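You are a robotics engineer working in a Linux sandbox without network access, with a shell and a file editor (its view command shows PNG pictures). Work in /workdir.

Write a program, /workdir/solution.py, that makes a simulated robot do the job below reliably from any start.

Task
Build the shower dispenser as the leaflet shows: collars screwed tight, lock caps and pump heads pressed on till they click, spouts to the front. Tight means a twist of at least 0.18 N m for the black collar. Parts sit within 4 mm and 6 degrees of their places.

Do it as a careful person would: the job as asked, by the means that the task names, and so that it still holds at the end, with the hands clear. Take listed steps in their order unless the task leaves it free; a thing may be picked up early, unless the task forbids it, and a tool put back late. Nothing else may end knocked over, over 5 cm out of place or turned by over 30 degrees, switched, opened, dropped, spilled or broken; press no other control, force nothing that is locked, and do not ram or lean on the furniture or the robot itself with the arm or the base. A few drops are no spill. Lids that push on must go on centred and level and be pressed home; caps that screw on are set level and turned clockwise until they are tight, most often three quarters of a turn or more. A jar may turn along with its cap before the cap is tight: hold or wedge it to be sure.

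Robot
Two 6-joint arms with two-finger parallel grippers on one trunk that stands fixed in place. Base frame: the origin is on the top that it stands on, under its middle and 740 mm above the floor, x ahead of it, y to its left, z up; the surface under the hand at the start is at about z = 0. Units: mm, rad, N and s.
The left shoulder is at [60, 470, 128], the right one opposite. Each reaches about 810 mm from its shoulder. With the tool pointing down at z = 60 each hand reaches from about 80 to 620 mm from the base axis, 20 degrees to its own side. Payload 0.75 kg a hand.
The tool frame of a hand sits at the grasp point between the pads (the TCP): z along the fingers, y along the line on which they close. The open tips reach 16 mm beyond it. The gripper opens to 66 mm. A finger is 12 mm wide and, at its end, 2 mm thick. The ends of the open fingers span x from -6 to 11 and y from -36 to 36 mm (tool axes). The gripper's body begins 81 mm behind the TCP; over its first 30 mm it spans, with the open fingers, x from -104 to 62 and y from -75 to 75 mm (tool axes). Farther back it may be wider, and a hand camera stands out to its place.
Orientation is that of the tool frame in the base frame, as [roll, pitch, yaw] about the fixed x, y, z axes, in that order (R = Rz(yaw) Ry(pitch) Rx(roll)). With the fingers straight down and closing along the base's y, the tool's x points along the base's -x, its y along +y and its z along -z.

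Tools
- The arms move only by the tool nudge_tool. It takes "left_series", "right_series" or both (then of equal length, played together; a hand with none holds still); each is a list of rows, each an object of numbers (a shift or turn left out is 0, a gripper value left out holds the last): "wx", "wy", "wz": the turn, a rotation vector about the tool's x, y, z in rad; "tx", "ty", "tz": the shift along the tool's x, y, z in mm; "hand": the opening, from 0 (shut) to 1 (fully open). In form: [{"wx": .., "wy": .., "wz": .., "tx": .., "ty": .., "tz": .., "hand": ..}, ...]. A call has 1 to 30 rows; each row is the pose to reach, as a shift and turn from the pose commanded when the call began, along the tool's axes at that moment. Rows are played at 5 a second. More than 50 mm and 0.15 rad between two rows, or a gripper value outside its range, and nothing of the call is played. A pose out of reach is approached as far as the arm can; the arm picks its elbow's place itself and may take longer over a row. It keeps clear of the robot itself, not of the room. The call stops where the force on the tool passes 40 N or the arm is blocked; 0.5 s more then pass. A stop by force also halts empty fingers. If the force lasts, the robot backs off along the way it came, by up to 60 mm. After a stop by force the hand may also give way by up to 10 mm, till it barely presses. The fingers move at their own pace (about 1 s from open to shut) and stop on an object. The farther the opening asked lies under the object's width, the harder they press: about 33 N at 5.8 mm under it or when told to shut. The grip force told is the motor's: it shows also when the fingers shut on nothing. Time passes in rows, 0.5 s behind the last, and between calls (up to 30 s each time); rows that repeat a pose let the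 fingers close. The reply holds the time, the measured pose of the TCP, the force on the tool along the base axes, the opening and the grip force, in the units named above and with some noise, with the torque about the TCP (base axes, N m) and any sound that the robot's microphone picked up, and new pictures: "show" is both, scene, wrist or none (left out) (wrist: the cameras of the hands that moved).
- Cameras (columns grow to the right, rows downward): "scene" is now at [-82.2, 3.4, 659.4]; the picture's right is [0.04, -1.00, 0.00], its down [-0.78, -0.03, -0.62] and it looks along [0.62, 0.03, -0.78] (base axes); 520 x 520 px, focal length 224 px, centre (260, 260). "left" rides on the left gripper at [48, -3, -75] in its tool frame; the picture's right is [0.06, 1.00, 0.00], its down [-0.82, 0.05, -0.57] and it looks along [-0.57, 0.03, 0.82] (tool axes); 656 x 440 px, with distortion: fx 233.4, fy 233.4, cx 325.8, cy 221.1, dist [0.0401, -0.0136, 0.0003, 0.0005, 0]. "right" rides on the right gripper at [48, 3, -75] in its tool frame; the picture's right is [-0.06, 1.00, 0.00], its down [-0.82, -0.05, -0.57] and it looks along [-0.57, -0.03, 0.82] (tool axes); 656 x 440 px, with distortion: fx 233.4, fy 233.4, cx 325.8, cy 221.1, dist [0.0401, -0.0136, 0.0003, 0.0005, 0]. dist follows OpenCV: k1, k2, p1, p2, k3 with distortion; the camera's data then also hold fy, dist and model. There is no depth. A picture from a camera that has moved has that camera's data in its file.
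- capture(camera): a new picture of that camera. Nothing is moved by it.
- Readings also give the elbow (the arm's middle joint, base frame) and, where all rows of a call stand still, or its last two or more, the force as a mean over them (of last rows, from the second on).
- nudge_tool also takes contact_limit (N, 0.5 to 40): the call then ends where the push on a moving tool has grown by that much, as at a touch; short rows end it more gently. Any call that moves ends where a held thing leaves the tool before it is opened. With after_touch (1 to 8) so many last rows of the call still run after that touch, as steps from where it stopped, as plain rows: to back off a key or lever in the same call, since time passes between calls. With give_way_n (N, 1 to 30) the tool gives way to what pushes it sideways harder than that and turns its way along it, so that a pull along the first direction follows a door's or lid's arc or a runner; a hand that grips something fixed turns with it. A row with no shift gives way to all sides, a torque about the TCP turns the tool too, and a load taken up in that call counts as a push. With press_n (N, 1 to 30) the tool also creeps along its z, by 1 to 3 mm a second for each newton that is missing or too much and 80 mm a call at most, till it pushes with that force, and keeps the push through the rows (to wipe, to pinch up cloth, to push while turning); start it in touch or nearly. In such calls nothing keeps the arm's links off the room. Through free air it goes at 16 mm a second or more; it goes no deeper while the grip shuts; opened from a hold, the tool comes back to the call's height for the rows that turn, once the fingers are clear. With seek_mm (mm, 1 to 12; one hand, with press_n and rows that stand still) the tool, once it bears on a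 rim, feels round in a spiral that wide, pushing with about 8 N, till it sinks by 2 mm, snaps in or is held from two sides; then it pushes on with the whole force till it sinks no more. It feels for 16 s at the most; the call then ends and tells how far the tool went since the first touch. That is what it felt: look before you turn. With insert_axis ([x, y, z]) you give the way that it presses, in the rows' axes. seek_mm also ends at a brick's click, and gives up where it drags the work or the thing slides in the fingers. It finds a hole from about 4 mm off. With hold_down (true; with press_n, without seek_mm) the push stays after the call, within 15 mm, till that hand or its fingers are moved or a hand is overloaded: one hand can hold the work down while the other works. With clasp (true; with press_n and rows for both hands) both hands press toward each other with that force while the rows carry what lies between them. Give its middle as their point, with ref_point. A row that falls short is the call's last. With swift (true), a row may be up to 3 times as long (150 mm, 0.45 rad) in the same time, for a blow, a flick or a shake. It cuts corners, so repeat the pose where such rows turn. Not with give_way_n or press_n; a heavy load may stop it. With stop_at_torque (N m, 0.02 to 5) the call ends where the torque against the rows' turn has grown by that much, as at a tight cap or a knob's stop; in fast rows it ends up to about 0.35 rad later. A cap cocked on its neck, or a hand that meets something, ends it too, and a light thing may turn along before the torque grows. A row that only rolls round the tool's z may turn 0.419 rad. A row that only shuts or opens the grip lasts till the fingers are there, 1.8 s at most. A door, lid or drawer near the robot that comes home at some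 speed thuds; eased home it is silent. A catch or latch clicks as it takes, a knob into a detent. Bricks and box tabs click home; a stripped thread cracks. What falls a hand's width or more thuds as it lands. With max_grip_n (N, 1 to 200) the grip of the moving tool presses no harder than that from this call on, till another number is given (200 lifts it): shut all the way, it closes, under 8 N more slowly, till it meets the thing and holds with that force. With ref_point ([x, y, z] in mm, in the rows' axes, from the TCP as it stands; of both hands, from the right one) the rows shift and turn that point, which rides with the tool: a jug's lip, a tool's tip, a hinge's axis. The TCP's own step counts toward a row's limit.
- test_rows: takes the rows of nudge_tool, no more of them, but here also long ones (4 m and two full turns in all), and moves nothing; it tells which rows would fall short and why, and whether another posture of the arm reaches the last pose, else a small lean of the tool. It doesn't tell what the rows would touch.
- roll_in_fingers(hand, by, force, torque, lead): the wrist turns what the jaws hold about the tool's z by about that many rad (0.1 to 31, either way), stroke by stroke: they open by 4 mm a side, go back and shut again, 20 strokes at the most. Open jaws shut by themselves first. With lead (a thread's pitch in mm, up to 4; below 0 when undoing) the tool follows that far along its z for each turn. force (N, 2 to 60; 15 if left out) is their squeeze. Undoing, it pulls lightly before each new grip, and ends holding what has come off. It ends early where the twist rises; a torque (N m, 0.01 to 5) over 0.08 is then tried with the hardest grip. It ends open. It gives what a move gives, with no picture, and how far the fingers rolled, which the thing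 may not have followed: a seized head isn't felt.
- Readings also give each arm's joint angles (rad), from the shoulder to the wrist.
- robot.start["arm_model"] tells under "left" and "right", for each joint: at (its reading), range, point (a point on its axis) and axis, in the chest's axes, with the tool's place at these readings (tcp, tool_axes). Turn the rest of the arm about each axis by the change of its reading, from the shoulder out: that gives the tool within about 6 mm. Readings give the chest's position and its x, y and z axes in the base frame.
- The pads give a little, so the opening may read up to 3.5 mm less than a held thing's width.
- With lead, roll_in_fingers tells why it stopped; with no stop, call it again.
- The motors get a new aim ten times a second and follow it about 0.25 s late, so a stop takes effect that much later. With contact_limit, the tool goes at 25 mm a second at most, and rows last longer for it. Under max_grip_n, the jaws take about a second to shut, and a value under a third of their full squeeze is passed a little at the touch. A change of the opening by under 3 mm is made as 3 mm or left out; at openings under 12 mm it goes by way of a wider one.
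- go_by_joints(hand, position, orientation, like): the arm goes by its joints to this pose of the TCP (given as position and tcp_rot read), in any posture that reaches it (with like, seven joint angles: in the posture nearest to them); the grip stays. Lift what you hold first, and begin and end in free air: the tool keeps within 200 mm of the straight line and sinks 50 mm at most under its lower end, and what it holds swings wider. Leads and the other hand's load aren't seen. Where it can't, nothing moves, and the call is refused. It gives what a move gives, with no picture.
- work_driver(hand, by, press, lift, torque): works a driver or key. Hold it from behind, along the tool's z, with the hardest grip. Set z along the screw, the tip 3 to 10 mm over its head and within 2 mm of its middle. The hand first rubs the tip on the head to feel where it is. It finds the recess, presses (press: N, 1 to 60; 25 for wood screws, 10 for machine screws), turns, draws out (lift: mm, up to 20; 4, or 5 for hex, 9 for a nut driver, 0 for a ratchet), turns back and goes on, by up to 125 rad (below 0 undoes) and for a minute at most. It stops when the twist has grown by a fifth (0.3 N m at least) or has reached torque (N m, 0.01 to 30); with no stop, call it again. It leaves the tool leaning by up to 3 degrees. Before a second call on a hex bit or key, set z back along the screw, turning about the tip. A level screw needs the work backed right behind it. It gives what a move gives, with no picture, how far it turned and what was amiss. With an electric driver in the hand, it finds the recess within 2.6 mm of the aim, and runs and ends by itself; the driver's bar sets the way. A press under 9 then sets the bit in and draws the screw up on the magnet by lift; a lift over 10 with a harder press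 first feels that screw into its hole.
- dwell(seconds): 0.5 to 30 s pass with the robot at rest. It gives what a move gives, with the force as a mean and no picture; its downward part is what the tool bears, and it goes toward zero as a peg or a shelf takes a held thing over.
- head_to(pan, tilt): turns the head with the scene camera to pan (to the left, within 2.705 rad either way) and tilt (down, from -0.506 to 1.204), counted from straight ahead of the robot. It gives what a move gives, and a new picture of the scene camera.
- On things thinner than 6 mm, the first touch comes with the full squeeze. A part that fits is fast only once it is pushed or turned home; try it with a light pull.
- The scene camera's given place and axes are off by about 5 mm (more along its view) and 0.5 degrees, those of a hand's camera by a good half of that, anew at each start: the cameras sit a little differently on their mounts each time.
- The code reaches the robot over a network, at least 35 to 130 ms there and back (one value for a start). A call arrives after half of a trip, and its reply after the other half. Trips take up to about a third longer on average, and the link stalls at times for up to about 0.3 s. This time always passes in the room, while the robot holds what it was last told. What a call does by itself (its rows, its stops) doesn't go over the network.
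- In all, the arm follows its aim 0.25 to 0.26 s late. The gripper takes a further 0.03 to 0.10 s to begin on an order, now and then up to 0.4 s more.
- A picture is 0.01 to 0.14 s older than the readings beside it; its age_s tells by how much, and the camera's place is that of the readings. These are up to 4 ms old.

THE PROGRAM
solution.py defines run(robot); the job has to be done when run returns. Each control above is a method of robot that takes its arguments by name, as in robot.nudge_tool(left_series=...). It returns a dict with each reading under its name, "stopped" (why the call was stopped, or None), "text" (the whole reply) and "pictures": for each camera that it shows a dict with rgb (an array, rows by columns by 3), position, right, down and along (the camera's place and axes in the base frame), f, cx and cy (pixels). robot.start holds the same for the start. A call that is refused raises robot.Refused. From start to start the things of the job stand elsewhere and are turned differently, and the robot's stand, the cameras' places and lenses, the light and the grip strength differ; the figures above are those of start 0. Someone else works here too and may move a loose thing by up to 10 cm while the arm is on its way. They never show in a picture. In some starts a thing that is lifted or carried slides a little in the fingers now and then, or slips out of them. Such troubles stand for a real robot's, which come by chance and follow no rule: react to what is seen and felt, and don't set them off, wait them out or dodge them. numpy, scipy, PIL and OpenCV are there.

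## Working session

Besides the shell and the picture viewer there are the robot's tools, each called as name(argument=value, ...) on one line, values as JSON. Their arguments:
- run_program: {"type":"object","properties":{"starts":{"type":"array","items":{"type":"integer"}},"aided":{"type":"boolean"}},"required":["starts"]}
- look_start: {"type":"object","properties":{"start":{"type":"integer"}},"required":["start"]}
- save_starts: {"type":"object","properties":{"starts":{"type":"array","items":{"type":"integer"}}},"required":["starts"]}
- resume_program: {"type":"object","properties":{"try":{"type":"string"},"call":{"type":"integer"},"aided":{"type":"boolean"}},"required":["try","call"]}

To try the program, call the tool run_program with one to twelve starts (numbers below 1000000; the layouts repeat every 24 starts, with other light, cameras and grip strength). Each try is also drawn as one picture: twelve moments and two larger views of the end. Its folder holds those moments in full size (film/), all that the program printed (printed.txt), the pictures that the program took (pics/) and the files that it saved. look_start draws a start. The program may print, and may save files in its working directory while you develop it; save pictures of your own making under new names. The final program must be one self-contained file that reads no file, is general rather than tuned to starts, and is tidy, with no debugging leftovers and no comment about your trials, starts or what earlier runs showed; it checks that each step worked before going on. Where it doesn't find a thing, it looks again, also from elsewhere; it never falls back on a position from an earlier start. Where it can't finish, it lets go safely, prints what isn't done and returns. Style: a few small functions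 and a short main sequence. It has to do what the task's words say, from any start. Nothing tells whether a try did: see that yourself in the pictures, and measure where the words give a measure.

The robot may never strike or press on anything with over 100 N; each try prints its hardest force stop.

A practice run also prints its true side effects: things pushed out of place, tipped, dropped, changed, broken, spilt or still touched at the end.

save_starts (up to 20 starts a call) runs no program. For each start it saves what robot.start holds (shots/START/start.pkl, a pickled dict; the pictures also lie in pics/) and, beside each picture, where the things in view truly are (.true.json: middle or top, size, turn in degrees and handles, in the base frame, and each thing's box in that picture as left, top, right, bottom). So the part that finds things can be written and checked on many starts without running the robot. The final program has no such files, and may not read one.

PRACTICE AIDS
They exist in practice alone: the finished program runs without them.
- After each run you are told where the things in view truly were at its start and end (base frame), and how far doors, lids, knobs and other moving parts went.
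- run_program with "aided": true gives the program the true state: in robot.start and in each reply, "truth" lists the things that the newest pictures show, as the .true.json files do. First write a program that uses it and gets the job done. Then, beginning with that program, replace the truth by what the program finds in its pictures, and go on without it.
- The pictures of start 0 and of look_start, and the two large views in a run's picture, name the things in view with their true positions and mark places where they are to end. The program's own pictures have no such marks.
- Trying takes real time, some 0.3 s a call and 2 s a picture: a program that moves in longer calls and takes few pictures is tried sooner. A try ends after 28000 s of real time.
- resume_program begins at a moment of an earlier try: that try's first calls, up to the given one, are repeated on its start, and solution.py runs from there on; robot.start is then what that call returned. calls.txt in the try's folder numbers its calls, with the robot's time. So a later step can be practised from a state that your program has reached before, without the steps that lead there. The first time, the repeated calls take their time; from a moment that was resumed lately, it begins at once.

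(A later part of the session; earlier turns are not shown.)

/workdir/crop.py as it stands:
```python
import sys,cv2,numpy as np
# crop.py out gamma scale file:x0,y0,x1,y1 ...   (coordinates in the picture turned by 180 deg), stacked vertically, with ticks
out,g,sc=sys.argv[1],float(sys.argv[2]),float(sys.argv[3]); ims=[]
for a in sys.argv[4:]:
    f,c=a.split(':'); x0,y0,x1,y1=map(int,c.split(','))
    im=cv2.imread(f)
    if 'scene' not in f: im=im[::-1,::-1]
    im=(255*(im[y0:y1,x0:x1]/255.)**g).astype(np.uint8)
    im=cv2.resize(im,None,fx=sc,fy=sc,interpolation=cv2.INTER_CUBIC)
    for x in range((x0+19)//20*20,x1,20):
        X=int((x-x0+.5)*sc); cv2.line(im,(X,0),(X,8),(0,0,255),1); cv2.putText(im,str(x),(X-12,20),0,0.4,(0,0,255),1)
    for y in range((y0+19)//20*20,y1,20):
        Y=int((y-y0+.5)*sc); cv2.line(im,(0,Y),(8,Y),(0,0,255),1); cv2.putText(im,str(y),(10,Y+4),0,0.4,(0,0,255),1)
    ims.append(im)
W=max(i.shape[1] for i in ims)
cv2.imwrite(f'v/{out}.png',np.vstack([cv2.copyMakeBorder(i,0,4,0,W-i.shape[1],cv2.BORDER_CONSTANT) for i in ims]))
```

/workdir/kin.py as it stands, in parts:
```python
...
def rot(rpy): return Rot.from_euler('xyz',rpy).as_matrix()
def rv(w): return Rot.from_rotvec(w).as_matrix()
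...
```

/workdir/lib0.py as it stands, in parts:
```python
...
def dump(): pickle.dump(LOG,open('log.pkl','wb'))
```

View /workdir/v/a.png

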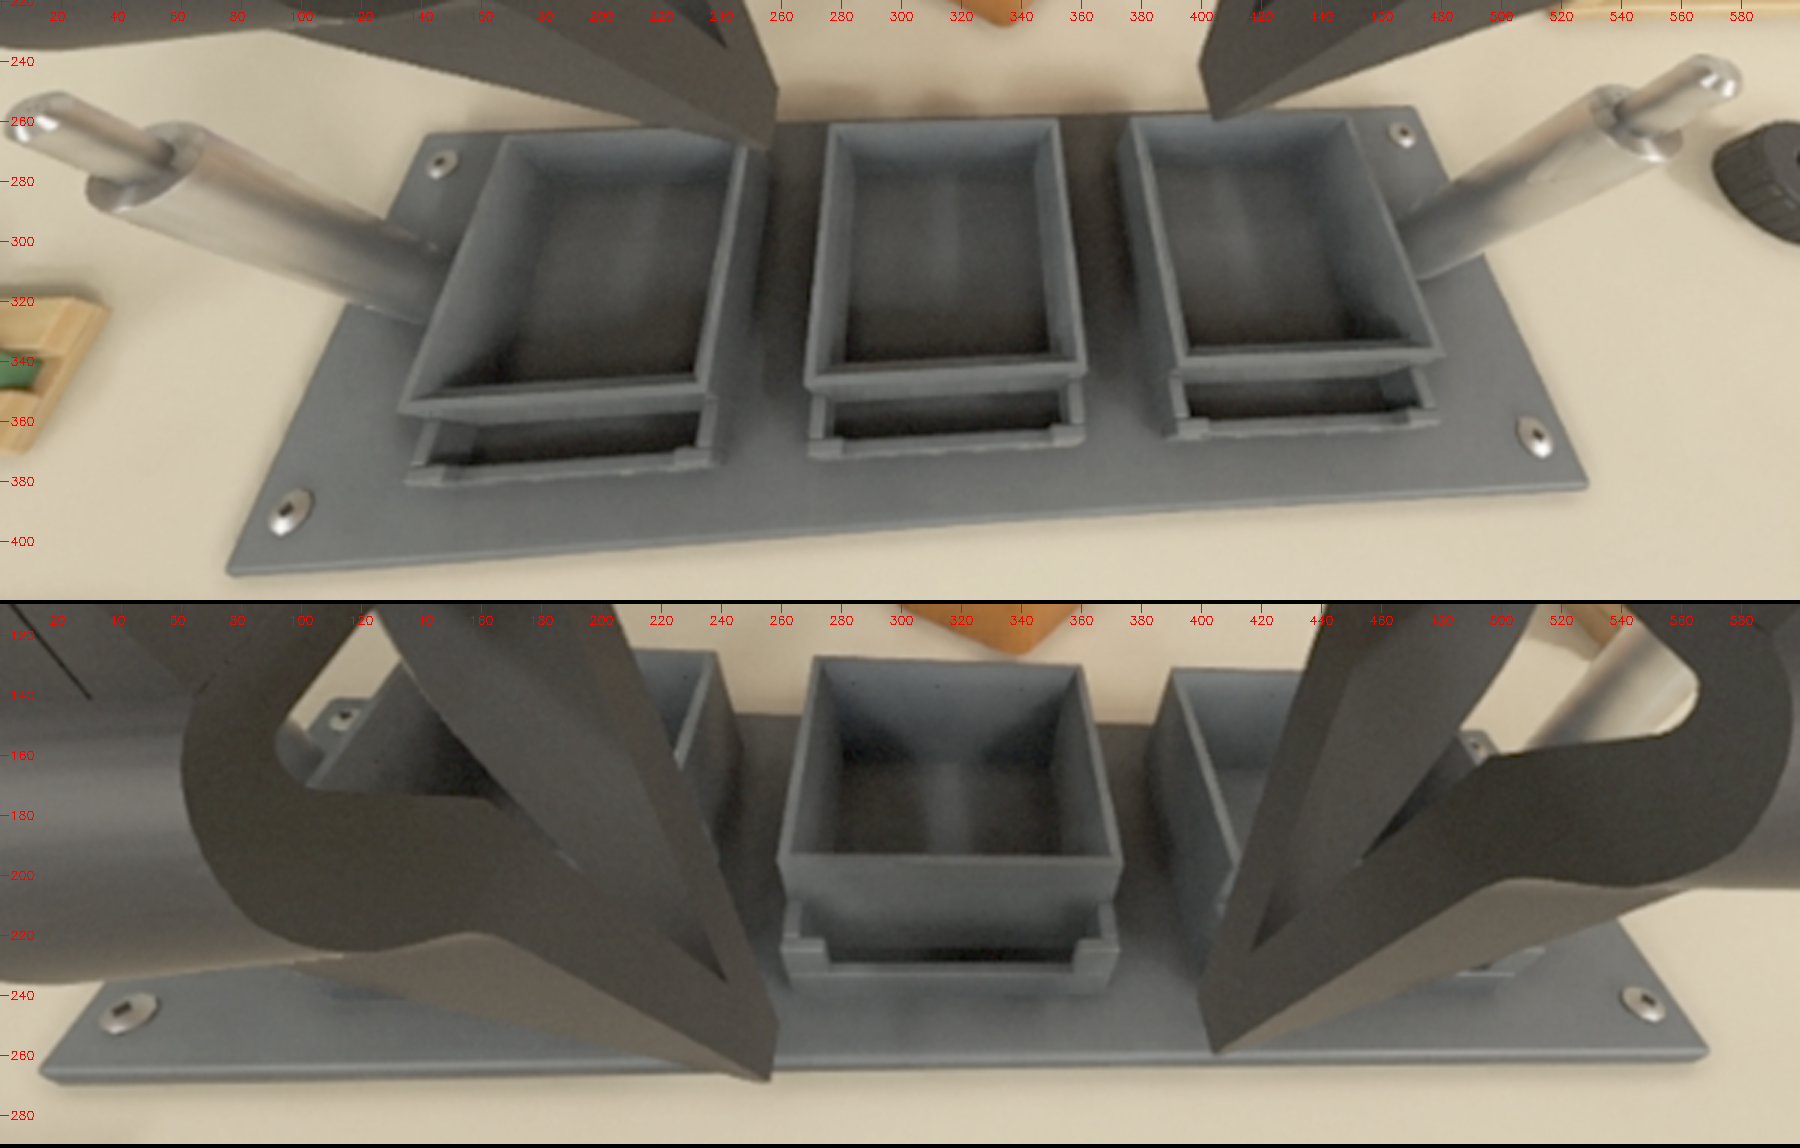

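View /workdir/v/b.png

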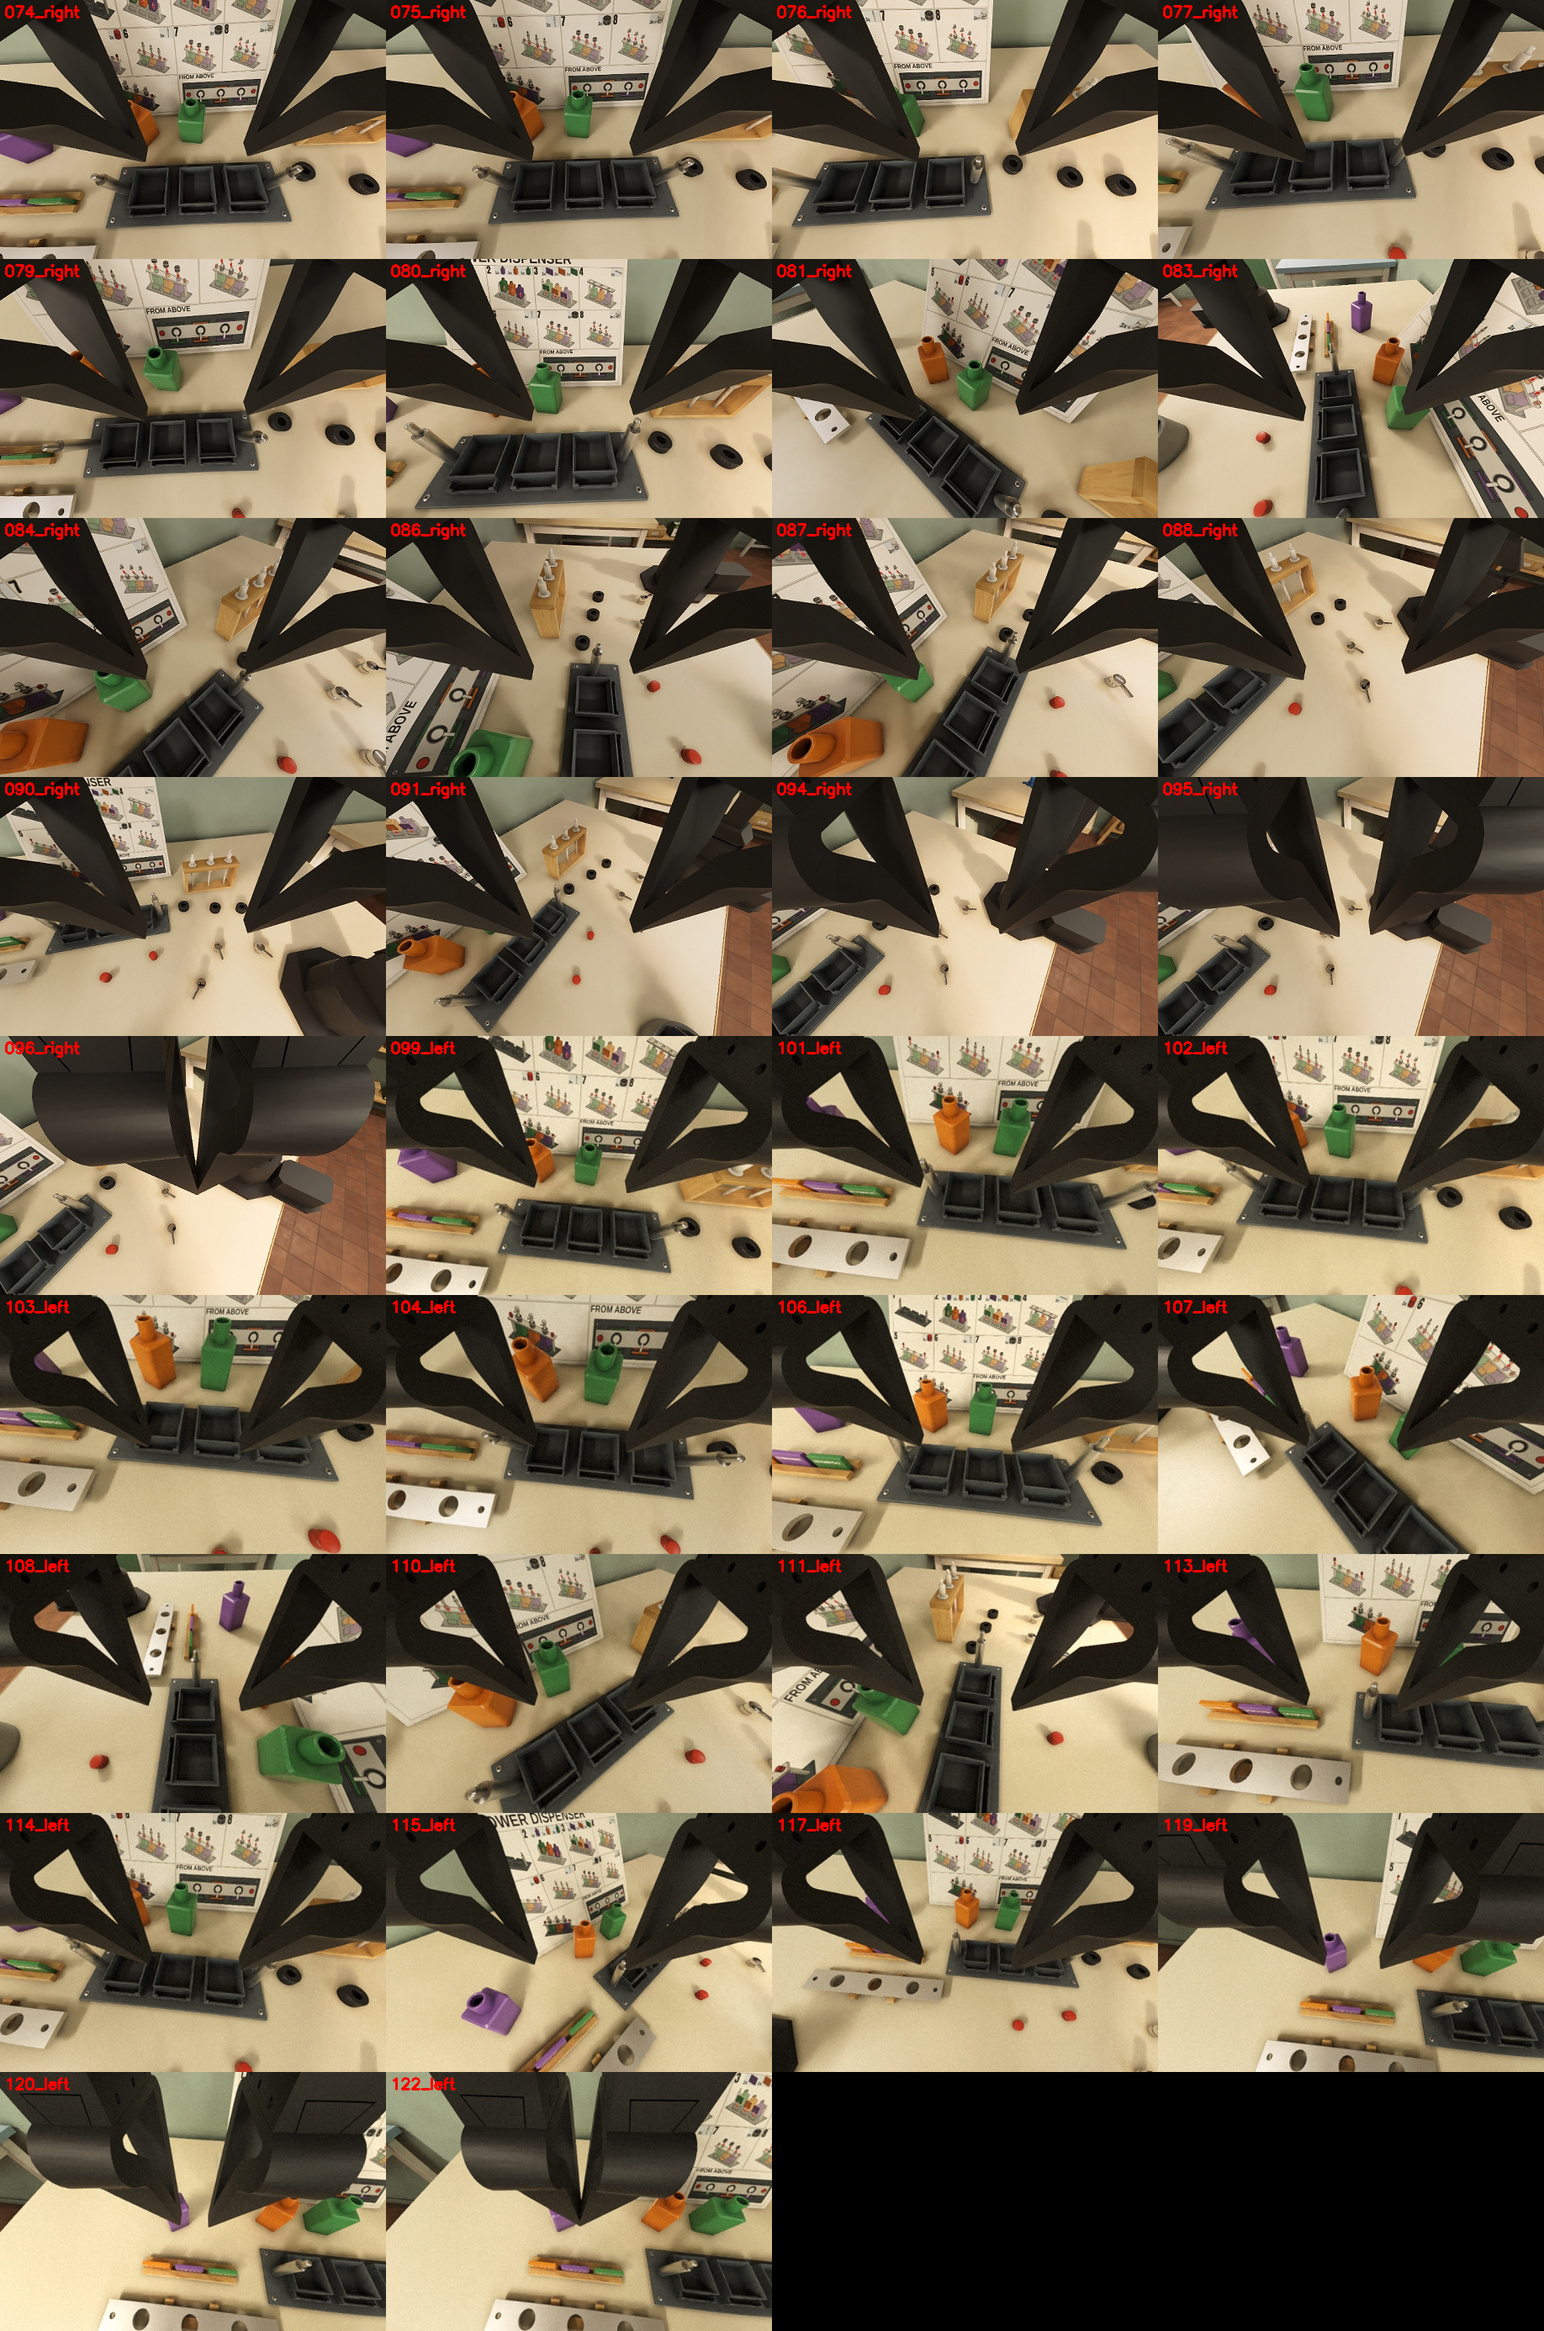

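```bash
cd /workdir; cat > cam.py <<'E'
from kin import *
import cv2, json
class Cam:
    def __init__(s,d,rgb=None):
        s.p=np.array(d['position'],float)
        s.R=Rot.from_matrix(np.array([d['right'],d['down'],d['along']]).T).as_matrix()
        s.f=d['f'];s.c=np.array([d['cx'],d['cy']]);s.k=np.array(d.get('dist',[0]*5),float); s.rgb=d.get('rgb',rgb)
    def pix(s,X):
        x=X[...,0]/X[...,2];y=X[...,1]/X[...,2];r=x*x+y*y;k=s.k
        g=1+k[0]*r+k[1]*r*r
        return np.stack([x*g+2*k[2]*x*y+k[3]*(r+2*x*x),y*g+k[2]*(r+2*y*y)+2*k[3]*x*y],-1)*s.f+s.c
    def proj(s,X,d=np.zeros(6)):
        return s.pix((np.asarray(X,float)-s.p-d[:3])@(rv(d[3:])@s.R))
    def ray(s,uv):
        uv=np.asarray(uv,float); n=(uv-s.c)/s.f; X=np.concatenate([n,np.ones_like(n[...,:1])],-1)
        for _ in range(8): X[...,:2]-=(s.pix(X)-uv)/s.f
        return X
def load(f): return Cam(json.load(open(f+'.json')),cv2.imread(f+'.png')[...,::-1].copy())
E
cat > t3.py <<'E'
from cam import *
from scipy.optimize import least_squares
def un(X,Y,x0,y0,Y0=0,sc=3): return [655-((X+.5)/sc-.5+x0),439-((Y-Y0+.5)/sc-.5+y0)]
names='xf xb hy T sxf sxb sy pw pz pitch slx slz slw py pinz shz slx2 slz2'.split()
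P0=dict(zip(names,[-60,40,145,5,-52,32,135,30,30,72,-42,20,29,125,120,95,-40,12]))
def pts(P):
    g=type('o',(),P); d={}
    for s,n in[(1,'L'),(-1,'R')]:
        d['F'+n]=[g.xf,s*g.hy,g.T]; d['B'+n]=[g.xb,s*g.hy,g.T]; d['sF'+n]=[g.sxf,s*g.sy,g.T+1.5]; d['sB'+n]=[g.sxb,s*g.sy,g.T+1.5]
        d['pin'+n]=[0,s*g.py,g.pinz]; d['sh'+n]=[0,s*g.py,g.shz]
        for i,y in enumerate([g.pitch,0,-g.pitch]):
            d[f'{i}B{n}']=[g.pw,y+s*g.pw,g.pz]; d[f'{i}F{n}']=[-g.pw,y+s*g.pw,g.pz]; d[f'{i}S{n}']=[g.slx,y+s*g.slw,g.slz]
    return d
A={'FL':(227,572),'FR':(1589,483),'BL':(428,133),'BR':(1414,105),'sFL':(287,510),'sFR':(1538,435),'sBL':(439,161),'sBR':(1405,133),'0BL':(504,139),'0FL':(397,413),'0FR':(711,392),'1BL':(829,124),'1BR':(1058,119),'1FL':(806,387),'1FR':(1085,372),'2BL':(1129,118),'2BR':(1351,116),'2FL':(1172,368),'2FR':(1444,356),'0SL':(405,485),'0SR':(724,463),'1SL':(809,457),'1SR':(1085,441),'2SR':(1441,424),'pinL':(38,115),'shL':(147,167),'pinR':(1714,78),'shR':(1636,123)}
B={'FL':(39,1071),'FR':(1709,1049),'sFL':(122,1010),'sFR':(1646,1001),'sBL':(345,716),'sBR':(1476,745),'1BL':(814,657),'1BR':(1082,666),'1FL':(777,862),'1FR':(1123,864),'1SL':(782,951),'1SR':(1118,951),'2BL':(1171,668),'0BR':(716,652)}
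obs=[(load('runs/004_start0/pics/005_right'),{k:un(*v,0,220) for k,v in A.items()}),(load('runs/004_start0/pics/007_right'),{k:un(*v,0,110,604) for k,v in B.items()})]
def res(x):
    P=dict(zip(names,x)); d=pts(P); r=[]; o=x[len(names):]
    for i,(c,ob) in enumerate(obs):
        for k,uv in ob.items(): r+=list(c.proj(np.array(d[k])+[340,0,0],o[6*i:6*i+6])-uv)
    r+=[(P['T']-5)*10,(P['hy']-145)*10,P['slx2']+40,P['slz2']-12]
    return np.array(r)
s=least_squares(res,np.r_[list(P0.values()),np.zeros(12)])
print({k:round(v,1) for k,v in zip(names,s.x.tolist())}); o=s.x[len(names):].reshape(-1,6); print(o[:,:3],np.degrees(o[:,3:])); print(s.fun.std())
E
python3 t3.py
```

```text
{'xf': -52.1, 'xb': 43.5, 'hy': 145.0, 'T': 5.0, 'sxf': -42.3, 'sxb': 34.0, 'sy': 137.4, 'pw': 29.0, 'pz': 30.8, 'pitch': 77.5, 'slx': -39.9, 'slz': 19.7, 'slw': 29.5, 'py': 123.7, 'pinz': 101.3, 'shz': 84.7, 'slx2': -40.0, 'slz2': 12.0}
[[ 6.16  0.68 -0.22]
 [ 7.22 -0.29  1.68]] [[-2.1  -0.53  0.39]
 [-1.96 -0.85  0.81]]
0.6513393354323412
```

```bash
cd /workdir; P=runs/005_start0/pics; ls $P | grep png | tail -24 | tr '\n' ' '; python3 crop.py a 0.5 2.5 $P/091_right.png:0,0,656,290 $P/095_right.png:0,0,656,290 2>&1 | tail -1
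```

```text
087_right.png 088_right.png 090_right.png 091_right.png 094_right.png 095_right.png 096_right.png 099_left.png 101_left.png 102_left.png 103_left.png 104_left.png 106_left.png 107_left.png 108_left.png 110_left.png 111_left.png 113_left.png 114_left.png 115_left.png 117_left.png 119_left.png 120_left.png 122_left.png 
```

```bash
cd /workdir; P=runs/005_start0/pics; python3 crop.py a 0.5 2.5 $P/117_left.png:0,0,656,290 $P/120_left.png:0,0,656,290 $P/122_left.png:0,0,656,290
```

```text
(no output)
```

View /workdir/v/a.png

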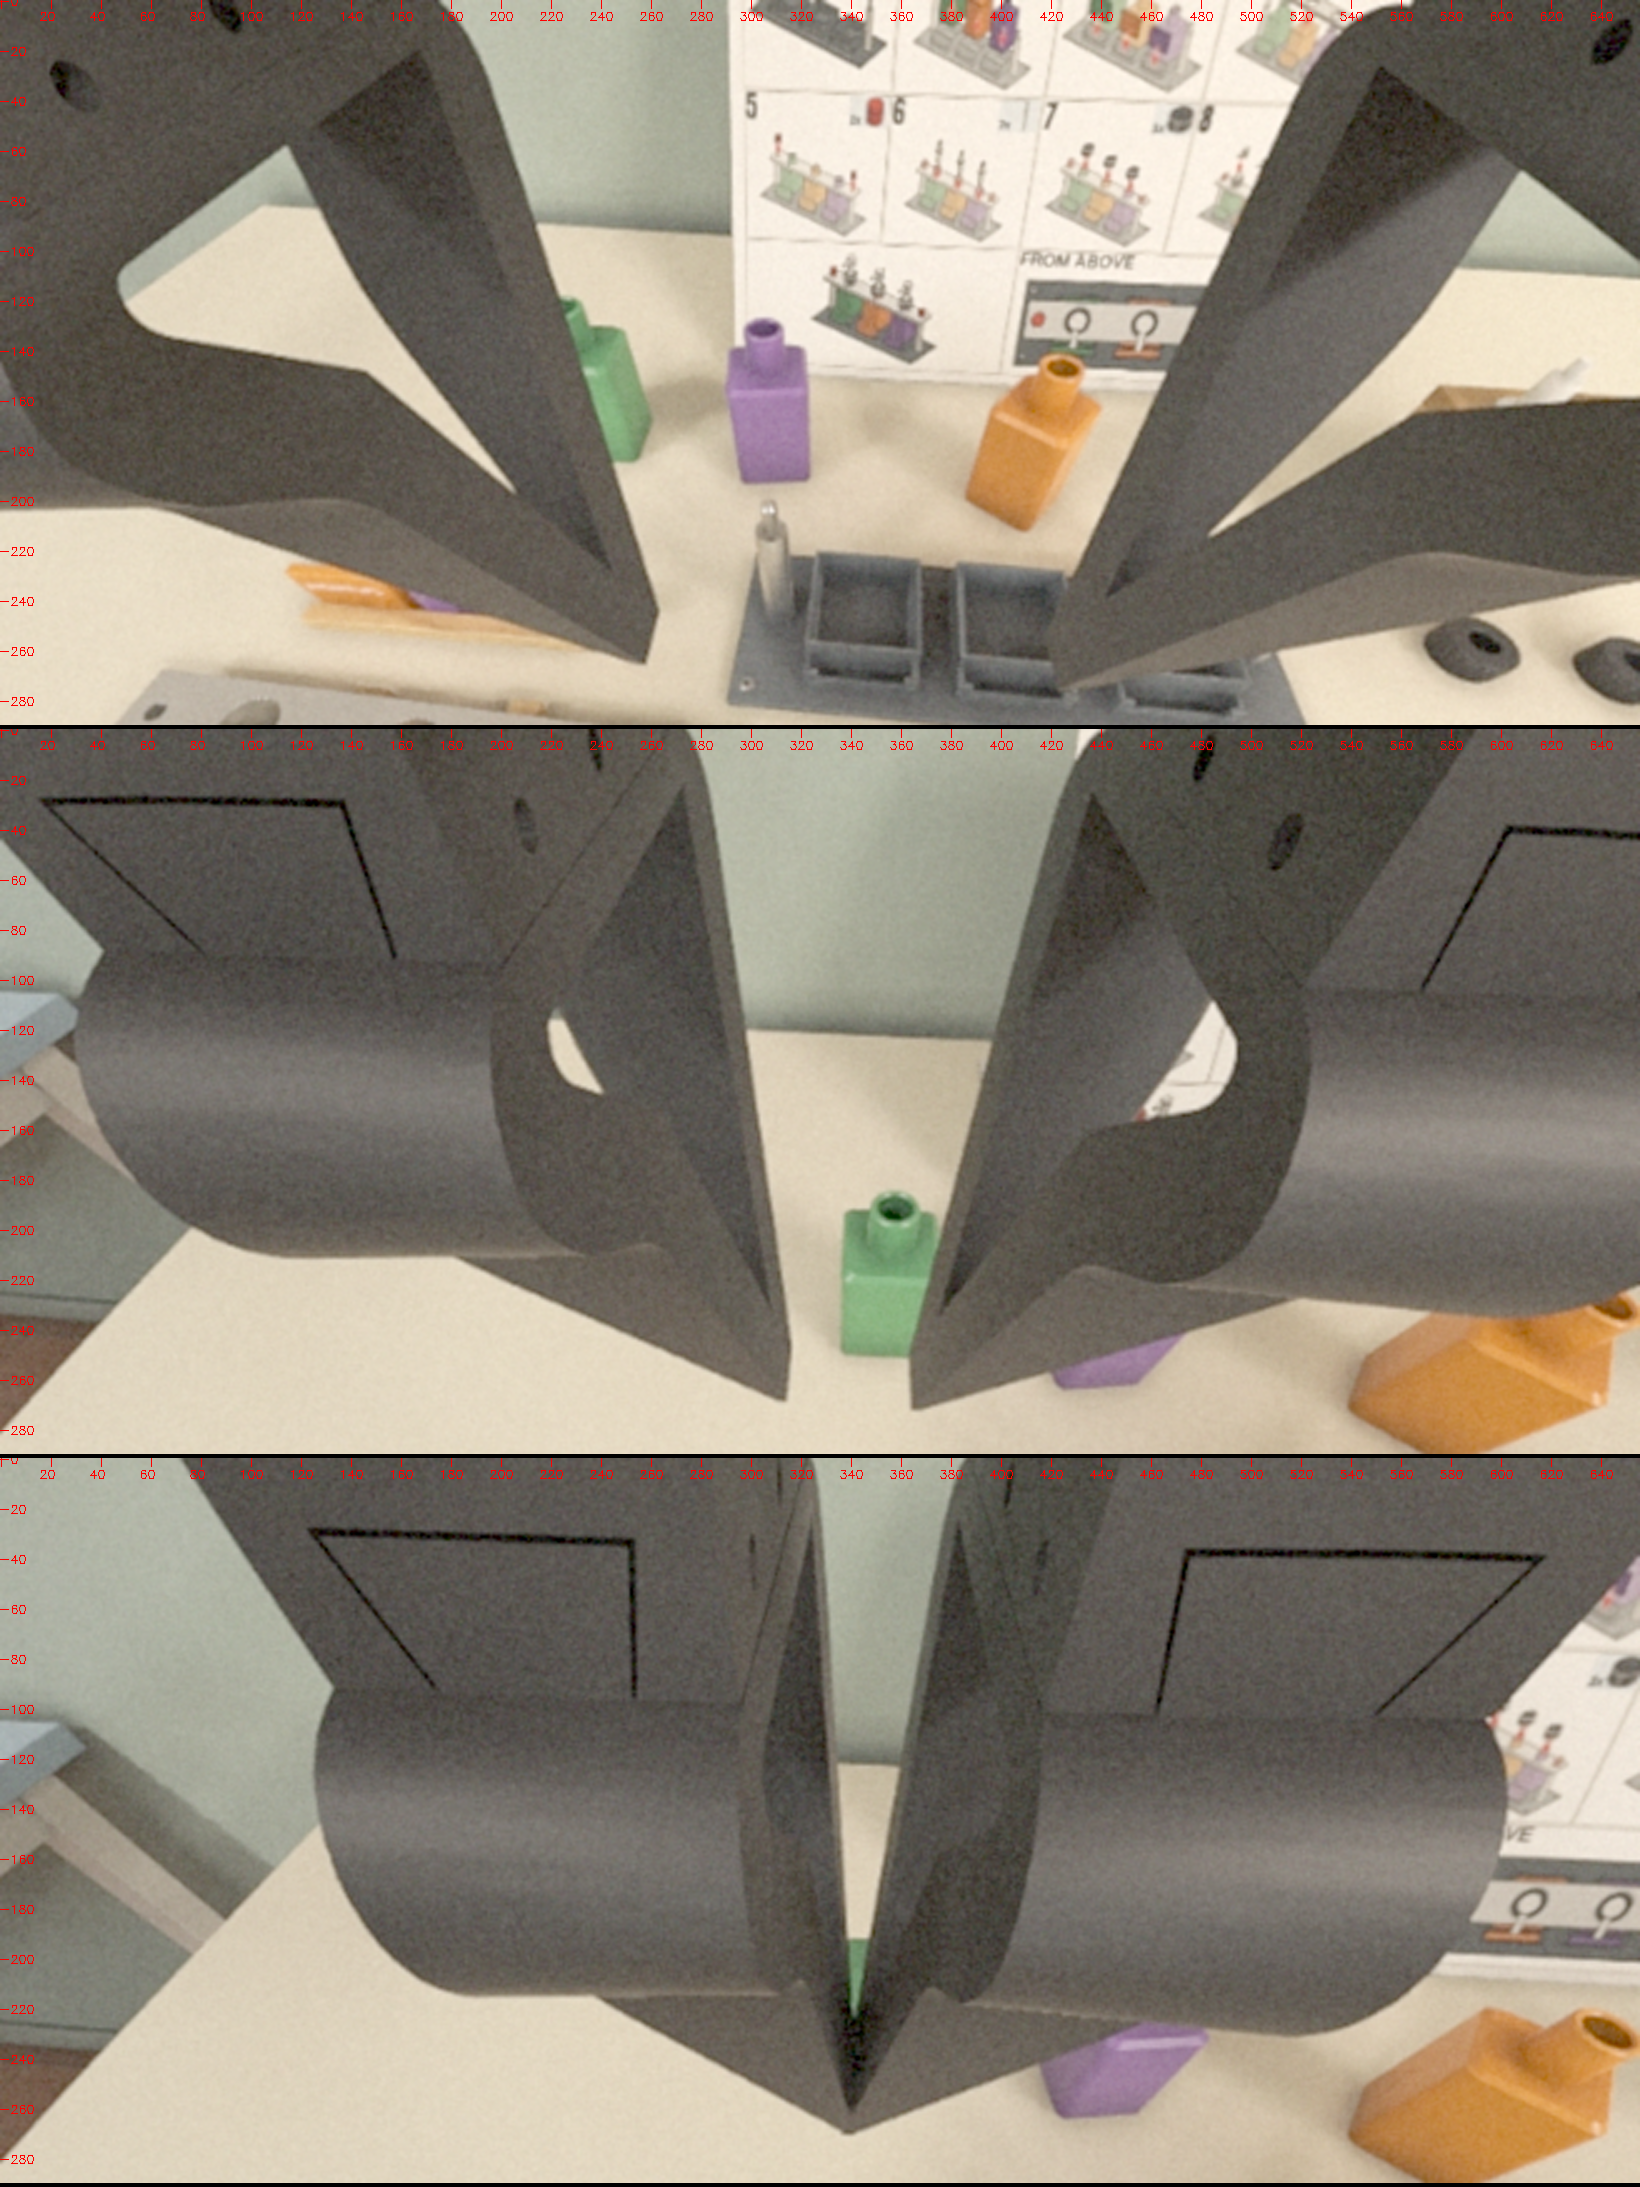

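```bash
cd /workdir; cat > ev.py <<'E'
from cam import *
def undist(c):
    K=np.array([[c.f,0,c.c[0]],[0,c.f,c.c[1]],[0,0,1]])
    m=cv2.initUndistortRectifyMap(K,c.k,None,K,c.rgb.shape[1::-1],cv2.CV_32FC1)
    c.rgb=cv2.remap(c.rgb,*m,cv2.INTER_CUBIC); c.k=c.k*0; return c
def edges(img,uv,n,reach,signed=True):
    t=np.arange(-reach-1,reach+1.01,0.5); tg=n[:,::-1]*[1,-1]
    pr=0
    for o in(-1,0,1):
        P=(uv[:,None]+t[None,:,None]*n[:,None]+o*tg[:,None]).astype(np.float32)
        pr=pr+cv2.remap(img,P[...,0],P[...,1],cv2.INTER_LINEAR,borderMode=cv2.BORDER_REPLICATE)/3
    g=pr[:,:-2]-pr[:,2:]; t=t[1:-1]
    if not signed: g=np.abs(g)
    i=np.argmax(g[:,1:-1]*np.exp(-0.5*(t[1:-1]/reach)**2),1)+1; r=np.arange(len(uv))
    a,b,c=g[r,i-1],g[r,i],g[r,i+1]
    ok=(b>=a)&(b>=c)
    return t[i]+0.5*np.clip(0.5*(a-c)/np.minimum(a-2*b+c,-1e-9),-1,1),b*ok
E
cat > t4.py <<'E'
from ev import *
from scipy.optimize import least_squares
from scipy.sparse import lil_matrix
V=[]
def add(rep,h,key):
    c=undist(Cam(rep['pictures'][h])); R=rot(rep[h+'_tcp_rot']); p=np.array(rep[h+'_position'])
    c.p=R.T@(c.p-p); c.R=R.T@c.R
    V.append(dict(c=c,w=rep[h+'_width'],key=key,img=-np.sqrt(c.rgb.astype(np.float32).mean(2))))
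for s in range(24):
    d=pickle.load(open(f'shots/{s}/start.pkl','rb'))
    for h in['left','right']: add(d,h,(s,h))
for s in [0,6]:
    for e in pickle.load(open(f'runs/005_start{s}/log.pkl','rb')):
        if e['tag']=='fing' and e['rep'][e['side']+'_width']>10: add(e['rep'],e['side'],(s,e['side']))
keys=sorted({v['key'] for v in V})
for h in['left','right']:
    cs=[v['c'] for v in V if v['key'][1]==h]
    print(h,np.mean([c.p for c in cs],0),np.std([c.p for c in cs],0),Rot.from_matrix([c.R for c in cs]).mean().as_rotvec().round(4).tolist())
# triangulate from the hand-picked corners
def un(X,Y,Y0,sc=2.5): return [655-((X+.5)/sc-.5),439-((Y-Y0+.5)/sc-.5)]
c0=load('runs/005_start0/pics/117_left'); c0.p=V[0]['c'].p; c0.R=V[0]['c'].R
O={'far':[(66.1,1,un(658,610,0)),(20,1,un(791,1347,729)),(20,-1,un(909,1352,729))],
'near':[(66.1,1,un(646,663,0)),(66.1,-1,un(1058,688,0)),(20,1,un(786,1401,729)),(20,-1,un(913,1410,729)),(0,1,un(849,2134,1458))],
'up':[(66.1,1,un(490,95,0)),(66.1,-1,un(1303,110,0)),(20,1,un(711,805,729)),(20,-1,un(1055,815,729))],
'low':[(66.1,1,un(158,507,0)),(20,1,un(455,1258,729)),(20,-1,un(1290,1297,729)),(0,1,un(594,1995,1458)),(0,-1,un(1150,2020,1458))],
'hole':[(66.1,1,un(73,85,0)),(66.1,-1,un(1612,42,0)),(20,1,un(526,825,729)),(20,-1,un(1286,842,729))],
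'cylout':[(20,1,un(75,1035,729)),(0,1,un(315,1775,1458)),(0,-1,un(1507,1795,1458))],
'cyllow':[(20,1,un(290,1256,729)),(0,1,un(470,1994,1458)),(0,-1,un(1310,2034,1458))]}
ks=list(O)
def res(x):
    r=[]
    for i,k in enumerate(ks):
        for w,sg,uv in O[k]: r+=list(c0.proj((x[3*i:3*i+3]+[0,w/2,0])*[1,sg,1],x[-6:])-uv)
    return np.r_[r,x[-3:]*300,(x[2]-16)*3,(x[0]+6)*3]
s=least_squares(res,np.r_[[-6,0,16,6,0,16,-10,0,-50,10,20,-40,0,0,-50,20,20,-50,20,20,-50],np.zeros(6)],loss='soft_l1')
for i,k in enumerate(ks): print(k,s.x[3*i:3*i+3])
print(s.x[-6:],s.fun)
pickle.dump(V,open('fingV.pkl','wb'))
E
python3 t4.py
```

```text
left [ 47.91  -3.11 -75.52] [0.56 0.56 0.16] [-0.4902, -0.4616, 1.4601]
right [ 47.4    3.1  -75.11] [0.49 0.46 0.21] [-0.4691, -0.4982, 1.5746]
far [-6.    0.07 16.  ]
near [ 3.91  0.05 16.23]
up [-29.91   6.97 -50.58]
low [ 16.01  20.6  -37.03]
hole [-10.23  17.73 -55.91]
cylout [ 21.07  22.89 -58.68]
cyllow [ 22.8   22.7  -46.06]
[-6.51  5.24  2.58 -0.   -0.    0.  ] [ -0.02  -0.23  -0.2    0.33  -0.2   -0.1    0.53  -0.8    0.14   0.08  -0.02  -0.12   0.83   0.73   0.45   0.14   2.32   6.06   1.19   6.38  -0.18  -4.31  -0.1   -2.55   0.02
  -3.17  -2.13  -0.05  -1.39   0.06   0.75   0.69   0.63   0.34 -54.19  -0.44  -1.72 -30.37   5.95   0.6    2.19   1.91  -0.38   0.28  -1.36   0.99  -2.65  -6.68   0.36  -0.26
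   1.23   0.     3.8    0.35  -0.9   -0.     0.08  -0.     0.  ]
```

```bash
cd /workdir; cat > t5.py <<'E'
from ev import *
from scipy.optimize import least_squares
V=pickle.load(open('fingV.pkl','rb')); keys=sorted({v['key'] for v in V})
NOM={'left':(np.array([47.7,-3.1,-75.3]),rv([-0.4902,-0.4616,1.4601])),'right':(np.array([47.7,3.1,-75.3]),rv([-0.4691,-0.4982,1.5746]))}
# edges: a,b
G=np.array([[-6,0,16],[-30,7,-50],[4,0,16],[4,2,16],[16,20,-37],[22.8,0,-46],[22.8,22,-46]],float)
E=[(0,1,.04,.8,24,1),(0,2,.2,.8,6,-1),(3,4,.05,.8,20,-1),(5,6,.45,.9,8,-1)]
def samples(G,w):
    P=[];T=[]
    for sg in(1,-1):
        for a,b,t0,t1,n,o in E:
            A=(G[a]+[0,w/2,0])*[1,sg,1];B=(G[b]+[0,w/2,0])*[1,sg,1]
            t=np.linspace(t0,t1,n)[:,None];P.append(A+t*(B-A));T.append(np.tile((B-A)/np.linalg.norm(B-A)*o*sg,(n,1)))
    return np.vstack(P),np.vstack(T)
def measure(v,G,d,reach):
    c=v['c'];P,T=samples(G,v['w']);uv=c.proj(P,d);t=c.proj(P+T*.1,d)-uv;t/=np.linalg.norm(t,axis=1)[:,None];n=t[:,::-1]*[1,-1]*SG
    off,st=edges(v['img'],uv,n,reach); ok=(st>0.8)&(uv>3).all(1)&(uv<[652,436]).all(1)
    return uv+off[:,None]*n,n,ok
SG=-1
for v in V: v['c'].p,v['c'].R=NOM[v['key'][1]]
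D={k:np.zeros(6) for k in keys}
sig=np.array([4,4,4,.005,.005,.005])
def fitcam(k,reaches):
    for reach in reaches:
        M=[(v,measure(v,G,D[k],reach)) for v in V if v['key']==k]
        def r(d): return np.r_[np.concatenate([(((v['c'].proj(samples(G,v['w'])[0],d)-m[0])*m[1]).sum(1))[m[2]] for v,m in M])/ (reach/10),d/sig]
        D[k]=least_squares(r,D[k],loss='soft_l1',x_scale=sig).x
    return M
v=V[0];P,T=samples(G,66);uv=v['c'].proj(P);t=v['c'].proj(P+T)-uv;n=t[:,::-1]*[1,-1];print(uv[[5,26,35,52]],n[[5,26,35,52]])
import sys
SG=int(sys.argv[1])
for k in keys: fitcam(k,[45,30,15,8,4])
for it in range(3):
    MM=[(v,measure(v,G,D[v['key']],4 if it else 6)) for v in V]
    G0=G.copy()
    def r(x):
        g=x[:21].reshape(7,3);d=x[21:].reshape(-1,6)
        return np.r_[np.concatenate([(((v['c'].proj(samples(g,v['w'])[0],d[keys.index(v['key'])])-m[0])*m[1]).sum(1))[m[2]] for v,m in MM])/.4,(d/sig).ravel(),(g-G0).ravel()/3,g[0,1]*30,(g[0,2]-16)*30,(g[2,2]-16)*30,(g[3,2]-16)*30,(g[3,0]-g[2,0])*30,(g[5,[0,2]]-g[6,[0,2]])*30]
    s=least_squares(r,np.r_[G.ravel(),np.ravel([D[k] for k in keys])],loss='soft_l1',x_scale=np.r_[np.ones(21),np.tile(sig,len(keys))],max_nfev=8)
    G=s.x[:21].reshape(7,3);d=s.x[21:].reshape(-1,6);D=dict(zip(keys,d));print(G,np.median(np.abs(s.fun))*.4,d.mean(0),d.std(0)*[1,1,1,57,57,57])
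for k in keys[:14]: print(k,D[k]*[1,1,1,57,57,57])
ims=[]
for v in [V[0],V[13],V[23],V[49]]:
    im=v['c'].rgb.copy()
    for u in v['c'].proj(samples(G,v['w'])[0],D[v['key']]): cv2.circle(im,tuple(u.round().astype(int).tolist()),1,(255,0,0),-1)
    ims.append(im[::-1,::-1,::-1][:290])
cv2.imwrite('v/a.png',np.vstack([np.hstack(ims[:2]),np.hstack(ims[2:])]))
pickle.dump((G,D),open('fingG.pkl','wb'))
E
time python3 t5.py 1
```

```text
[[406.26 232.9 ]
 [399.9  197.61]
 [431.04 195.77]
 [601.98 255.29]] [[ 2.02 -0.65]
 [ 1.95  0.54]
 [-0.73  1.87]
 [-0.25  5.6 ]]
[[ -6.34  -0.01  16.  ]
 [-29.42   6.4  -50.28]
 [  3.79   0.22  16.  ]
 [  3.8    2.72  16.  ]
 [ 15.97  19.64 -37.15]
 [ 23.08   0.   -44.85]
 [ 22.58  22.   -46.74]] 1.0336492818152025 [11.42 -0.49 -6.73  0.    0.01 -0.01] [15.59  8.71 15.76  2.97  3.87  3.75]
[[ -6.21   0.01  16.  ]
 [-29.15   5.95 -50.42]
 [  3.75   0.26  16.  ]
 [  3.75   3.07  16.  ]
 [ 15.88  19.65 -37.16]
 [ 22.77   0.11 -44.43]
 [ 22.72  21.91 -47.  ]] 0.7256723713234939 [11.35 -0.53 -6.71  0.    0.01 -0.01] [15.61  8.63 15.75  2.97  3.87  3.75]
[[ -6.15   0.04  16.  ]
 [-29.06   5.73 -50.47]
 [  3.72   0.3   16.  ]
 [  3.72   3.15  16.  ]
 [ 15.88  19.58 -37.19]
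 [ 22.71   0.19 -44.27]
 [ 22.68  21.84 -47.09]] 0.7096474738914467 [11.32 -0.55 -6.69  0.    0.01 -0.01] [15.66  8.62 15.77  2.97  3.87  3.76]
(0, 'left') [ 27.41  11.7  -27.53  -0.6    0.09  -0.06]
(0, 'right') [-15.01  11.66   7.86   5.16   7.56   0.23]
(1, 'left') [-24.32  -6.45   5.83  -0.12   8.34   0.97]
(1, 'right') [20.95  5.79 -6.58 -0.58 -1.22  0.44]
(2, 'left') [ -3.77 -36.7    0.81 -13.33   2.66   0.11]
(2, 'right') [ 22.93  -9.51 -13.19  -0.02  -0.01   0.59]
(3, 'left') [12.09 -0.87 -5.09  0.22  0.36 -0.06]
(3, 'right') [14.71  1.61 -1.59 -0.09 -0.21  0.17]
(4, 'left') [-22.1   -5.37  25.93  -6.18  11.09   3.42]
(4, 'right') [-11.44  18.07 -11.3   -2.26   3.09   3.61]
(5, 'left') [-19.93   2.33  47.92  -0.03   0.05   0.08]
(5, 'right') [14.    0.02 -0.65 -0.04 -0.12  0.03]
(6, 'left') [ 38.25   1.4  -21.73  -0.17   0.16   0.11]
(6, 'right') [-13.11   1.1   -7.82   3.91  18.36  -0.11]
real	0m48.944s
user	0m51.093s
sys	0m0.212s
```

View /workdir/v/a.png

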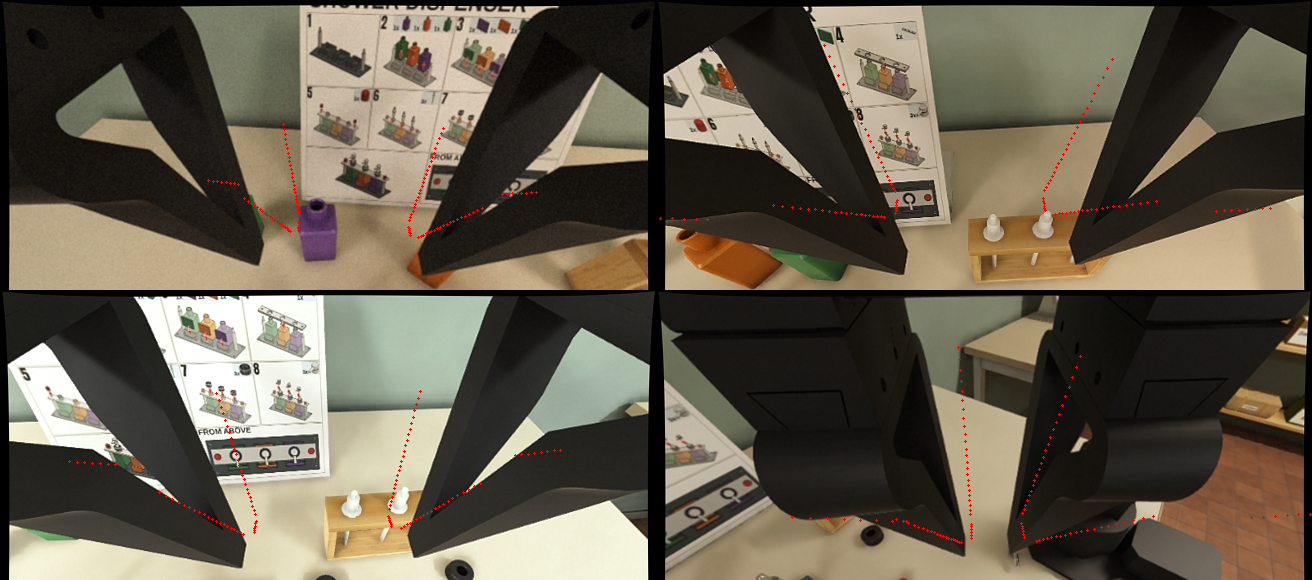

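```bash
cd /workdir; sed -i 's/(0,2,.2,.8,6,-1),(3,4,.05,.8,20,-1),(5,6,.45,.9,8,-1)/(0,2,.2,.8,6,-1),(3,4,.05,.8,20,-1),(5,6,.45,.9,8,-1)/' t5.py; time python3 t5.py -1
```

```text
[[406.26 232.9 ]
 [399.9  197.61]
 [431.04 195.77]
 [601.98 255.29]] [[ 2.02 -0.65]
 [ 1.95  0.54]
 [-0.73  1.87]
 [-0.25  5.6 ]]
[[ -5.09   0.02  15.99]
 [-29.27   6.92 -50.29]
 [  4.62   0.05  16.  ]
 [  4.62   2.07  16.  ]
 [ 15.4   23.93 -35.63]
 [ 21.25   0.04 -44.28]
 [ 22.97  22.06 -44.59]] 0.10074039063169714 [-3.89  0.27  0.47 -0.   -0.01  0.  ] [2.3  1.86 2.92 0.32 0.23 0.65]
[[ -5.05   0.02  15.99]
 [-29.24   6.92 -50.3 ]
 [  4.65   0.05  16.  ]
 [  4.65   2.09  16.  ]
 [ 15.44  24.   -35.6 ]
 [ 21.34   0.05 -44.47]
 [ 22.65  22.07 -44.4 ]] 0.09870932699172232 [-3.85  0.27  0.47 -0.   -0.01  0.  ] [2.3  1.86 2.92 0.32 0.23 0.65]
[[ -1.13   0.02  16.  ]
 [-26.13   7.04 -51.32]
 [  8.57   0.06  16.  ]
 [  8.57   2.03  16.  ]
 [ 18.62  24.31 -34.61]
 [ 24.39  11.62 -43.26]
 [ 24.58  10.21 -43.31]] 0.09470570301044046 [-0.46  0.25  0.21 -0.    0.    0.  ] [2.31 1.82 2.95 0.3  0.22 0.61]
(0, 'left') [-1.85  3.98  2.   -0.32  0.06 -0.35]
(0, 'right') [ 4.12  1.07 -6.4   0.28  0.03  0.34]
(1, 'left') [ 0.26  1.47  1.15 -0.15  0.19  0.03]
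(1, 'right') [ 0.81  0.68  1.17  0.13 -0.13  0.12]
(2, 'left') [ 0.93  1.39 -0.35 -0.12 -0.24  0.15]
(2, 'right') [-2.08  0.55  0.14 -0.06  0.46  0.19]
(3, 'left') [-2.14  0.42 -0.29 -0.06 -0.18 -0.03]
(3, 'right') [-0.28  0.79  2.28  0.14 -0.03  0.24]
(4, 'left') [ 0.34  2.08 -0.37 -0.01  0.23 -0.5 ]
(4, 'right') [ 3.67 -1.48 -0.75  0.49  0.    0.16]
(5, 'left') [ 3.09 -0.18 -1.94 -0.22  0.06 -0.44]
(5, 'right') [-1.01 -0.84  3.17  0.07  0.12 -0.04]
(6, 'left') [ 2.41  0.05 -0.25 -0.24  0.25 -0.23]
(6, 'right') [-3.46  1.04  6.62 -0.03 -0.2   0.03]
real	0m49.519s
user	0m52.347s
sys	0m0.261s
```

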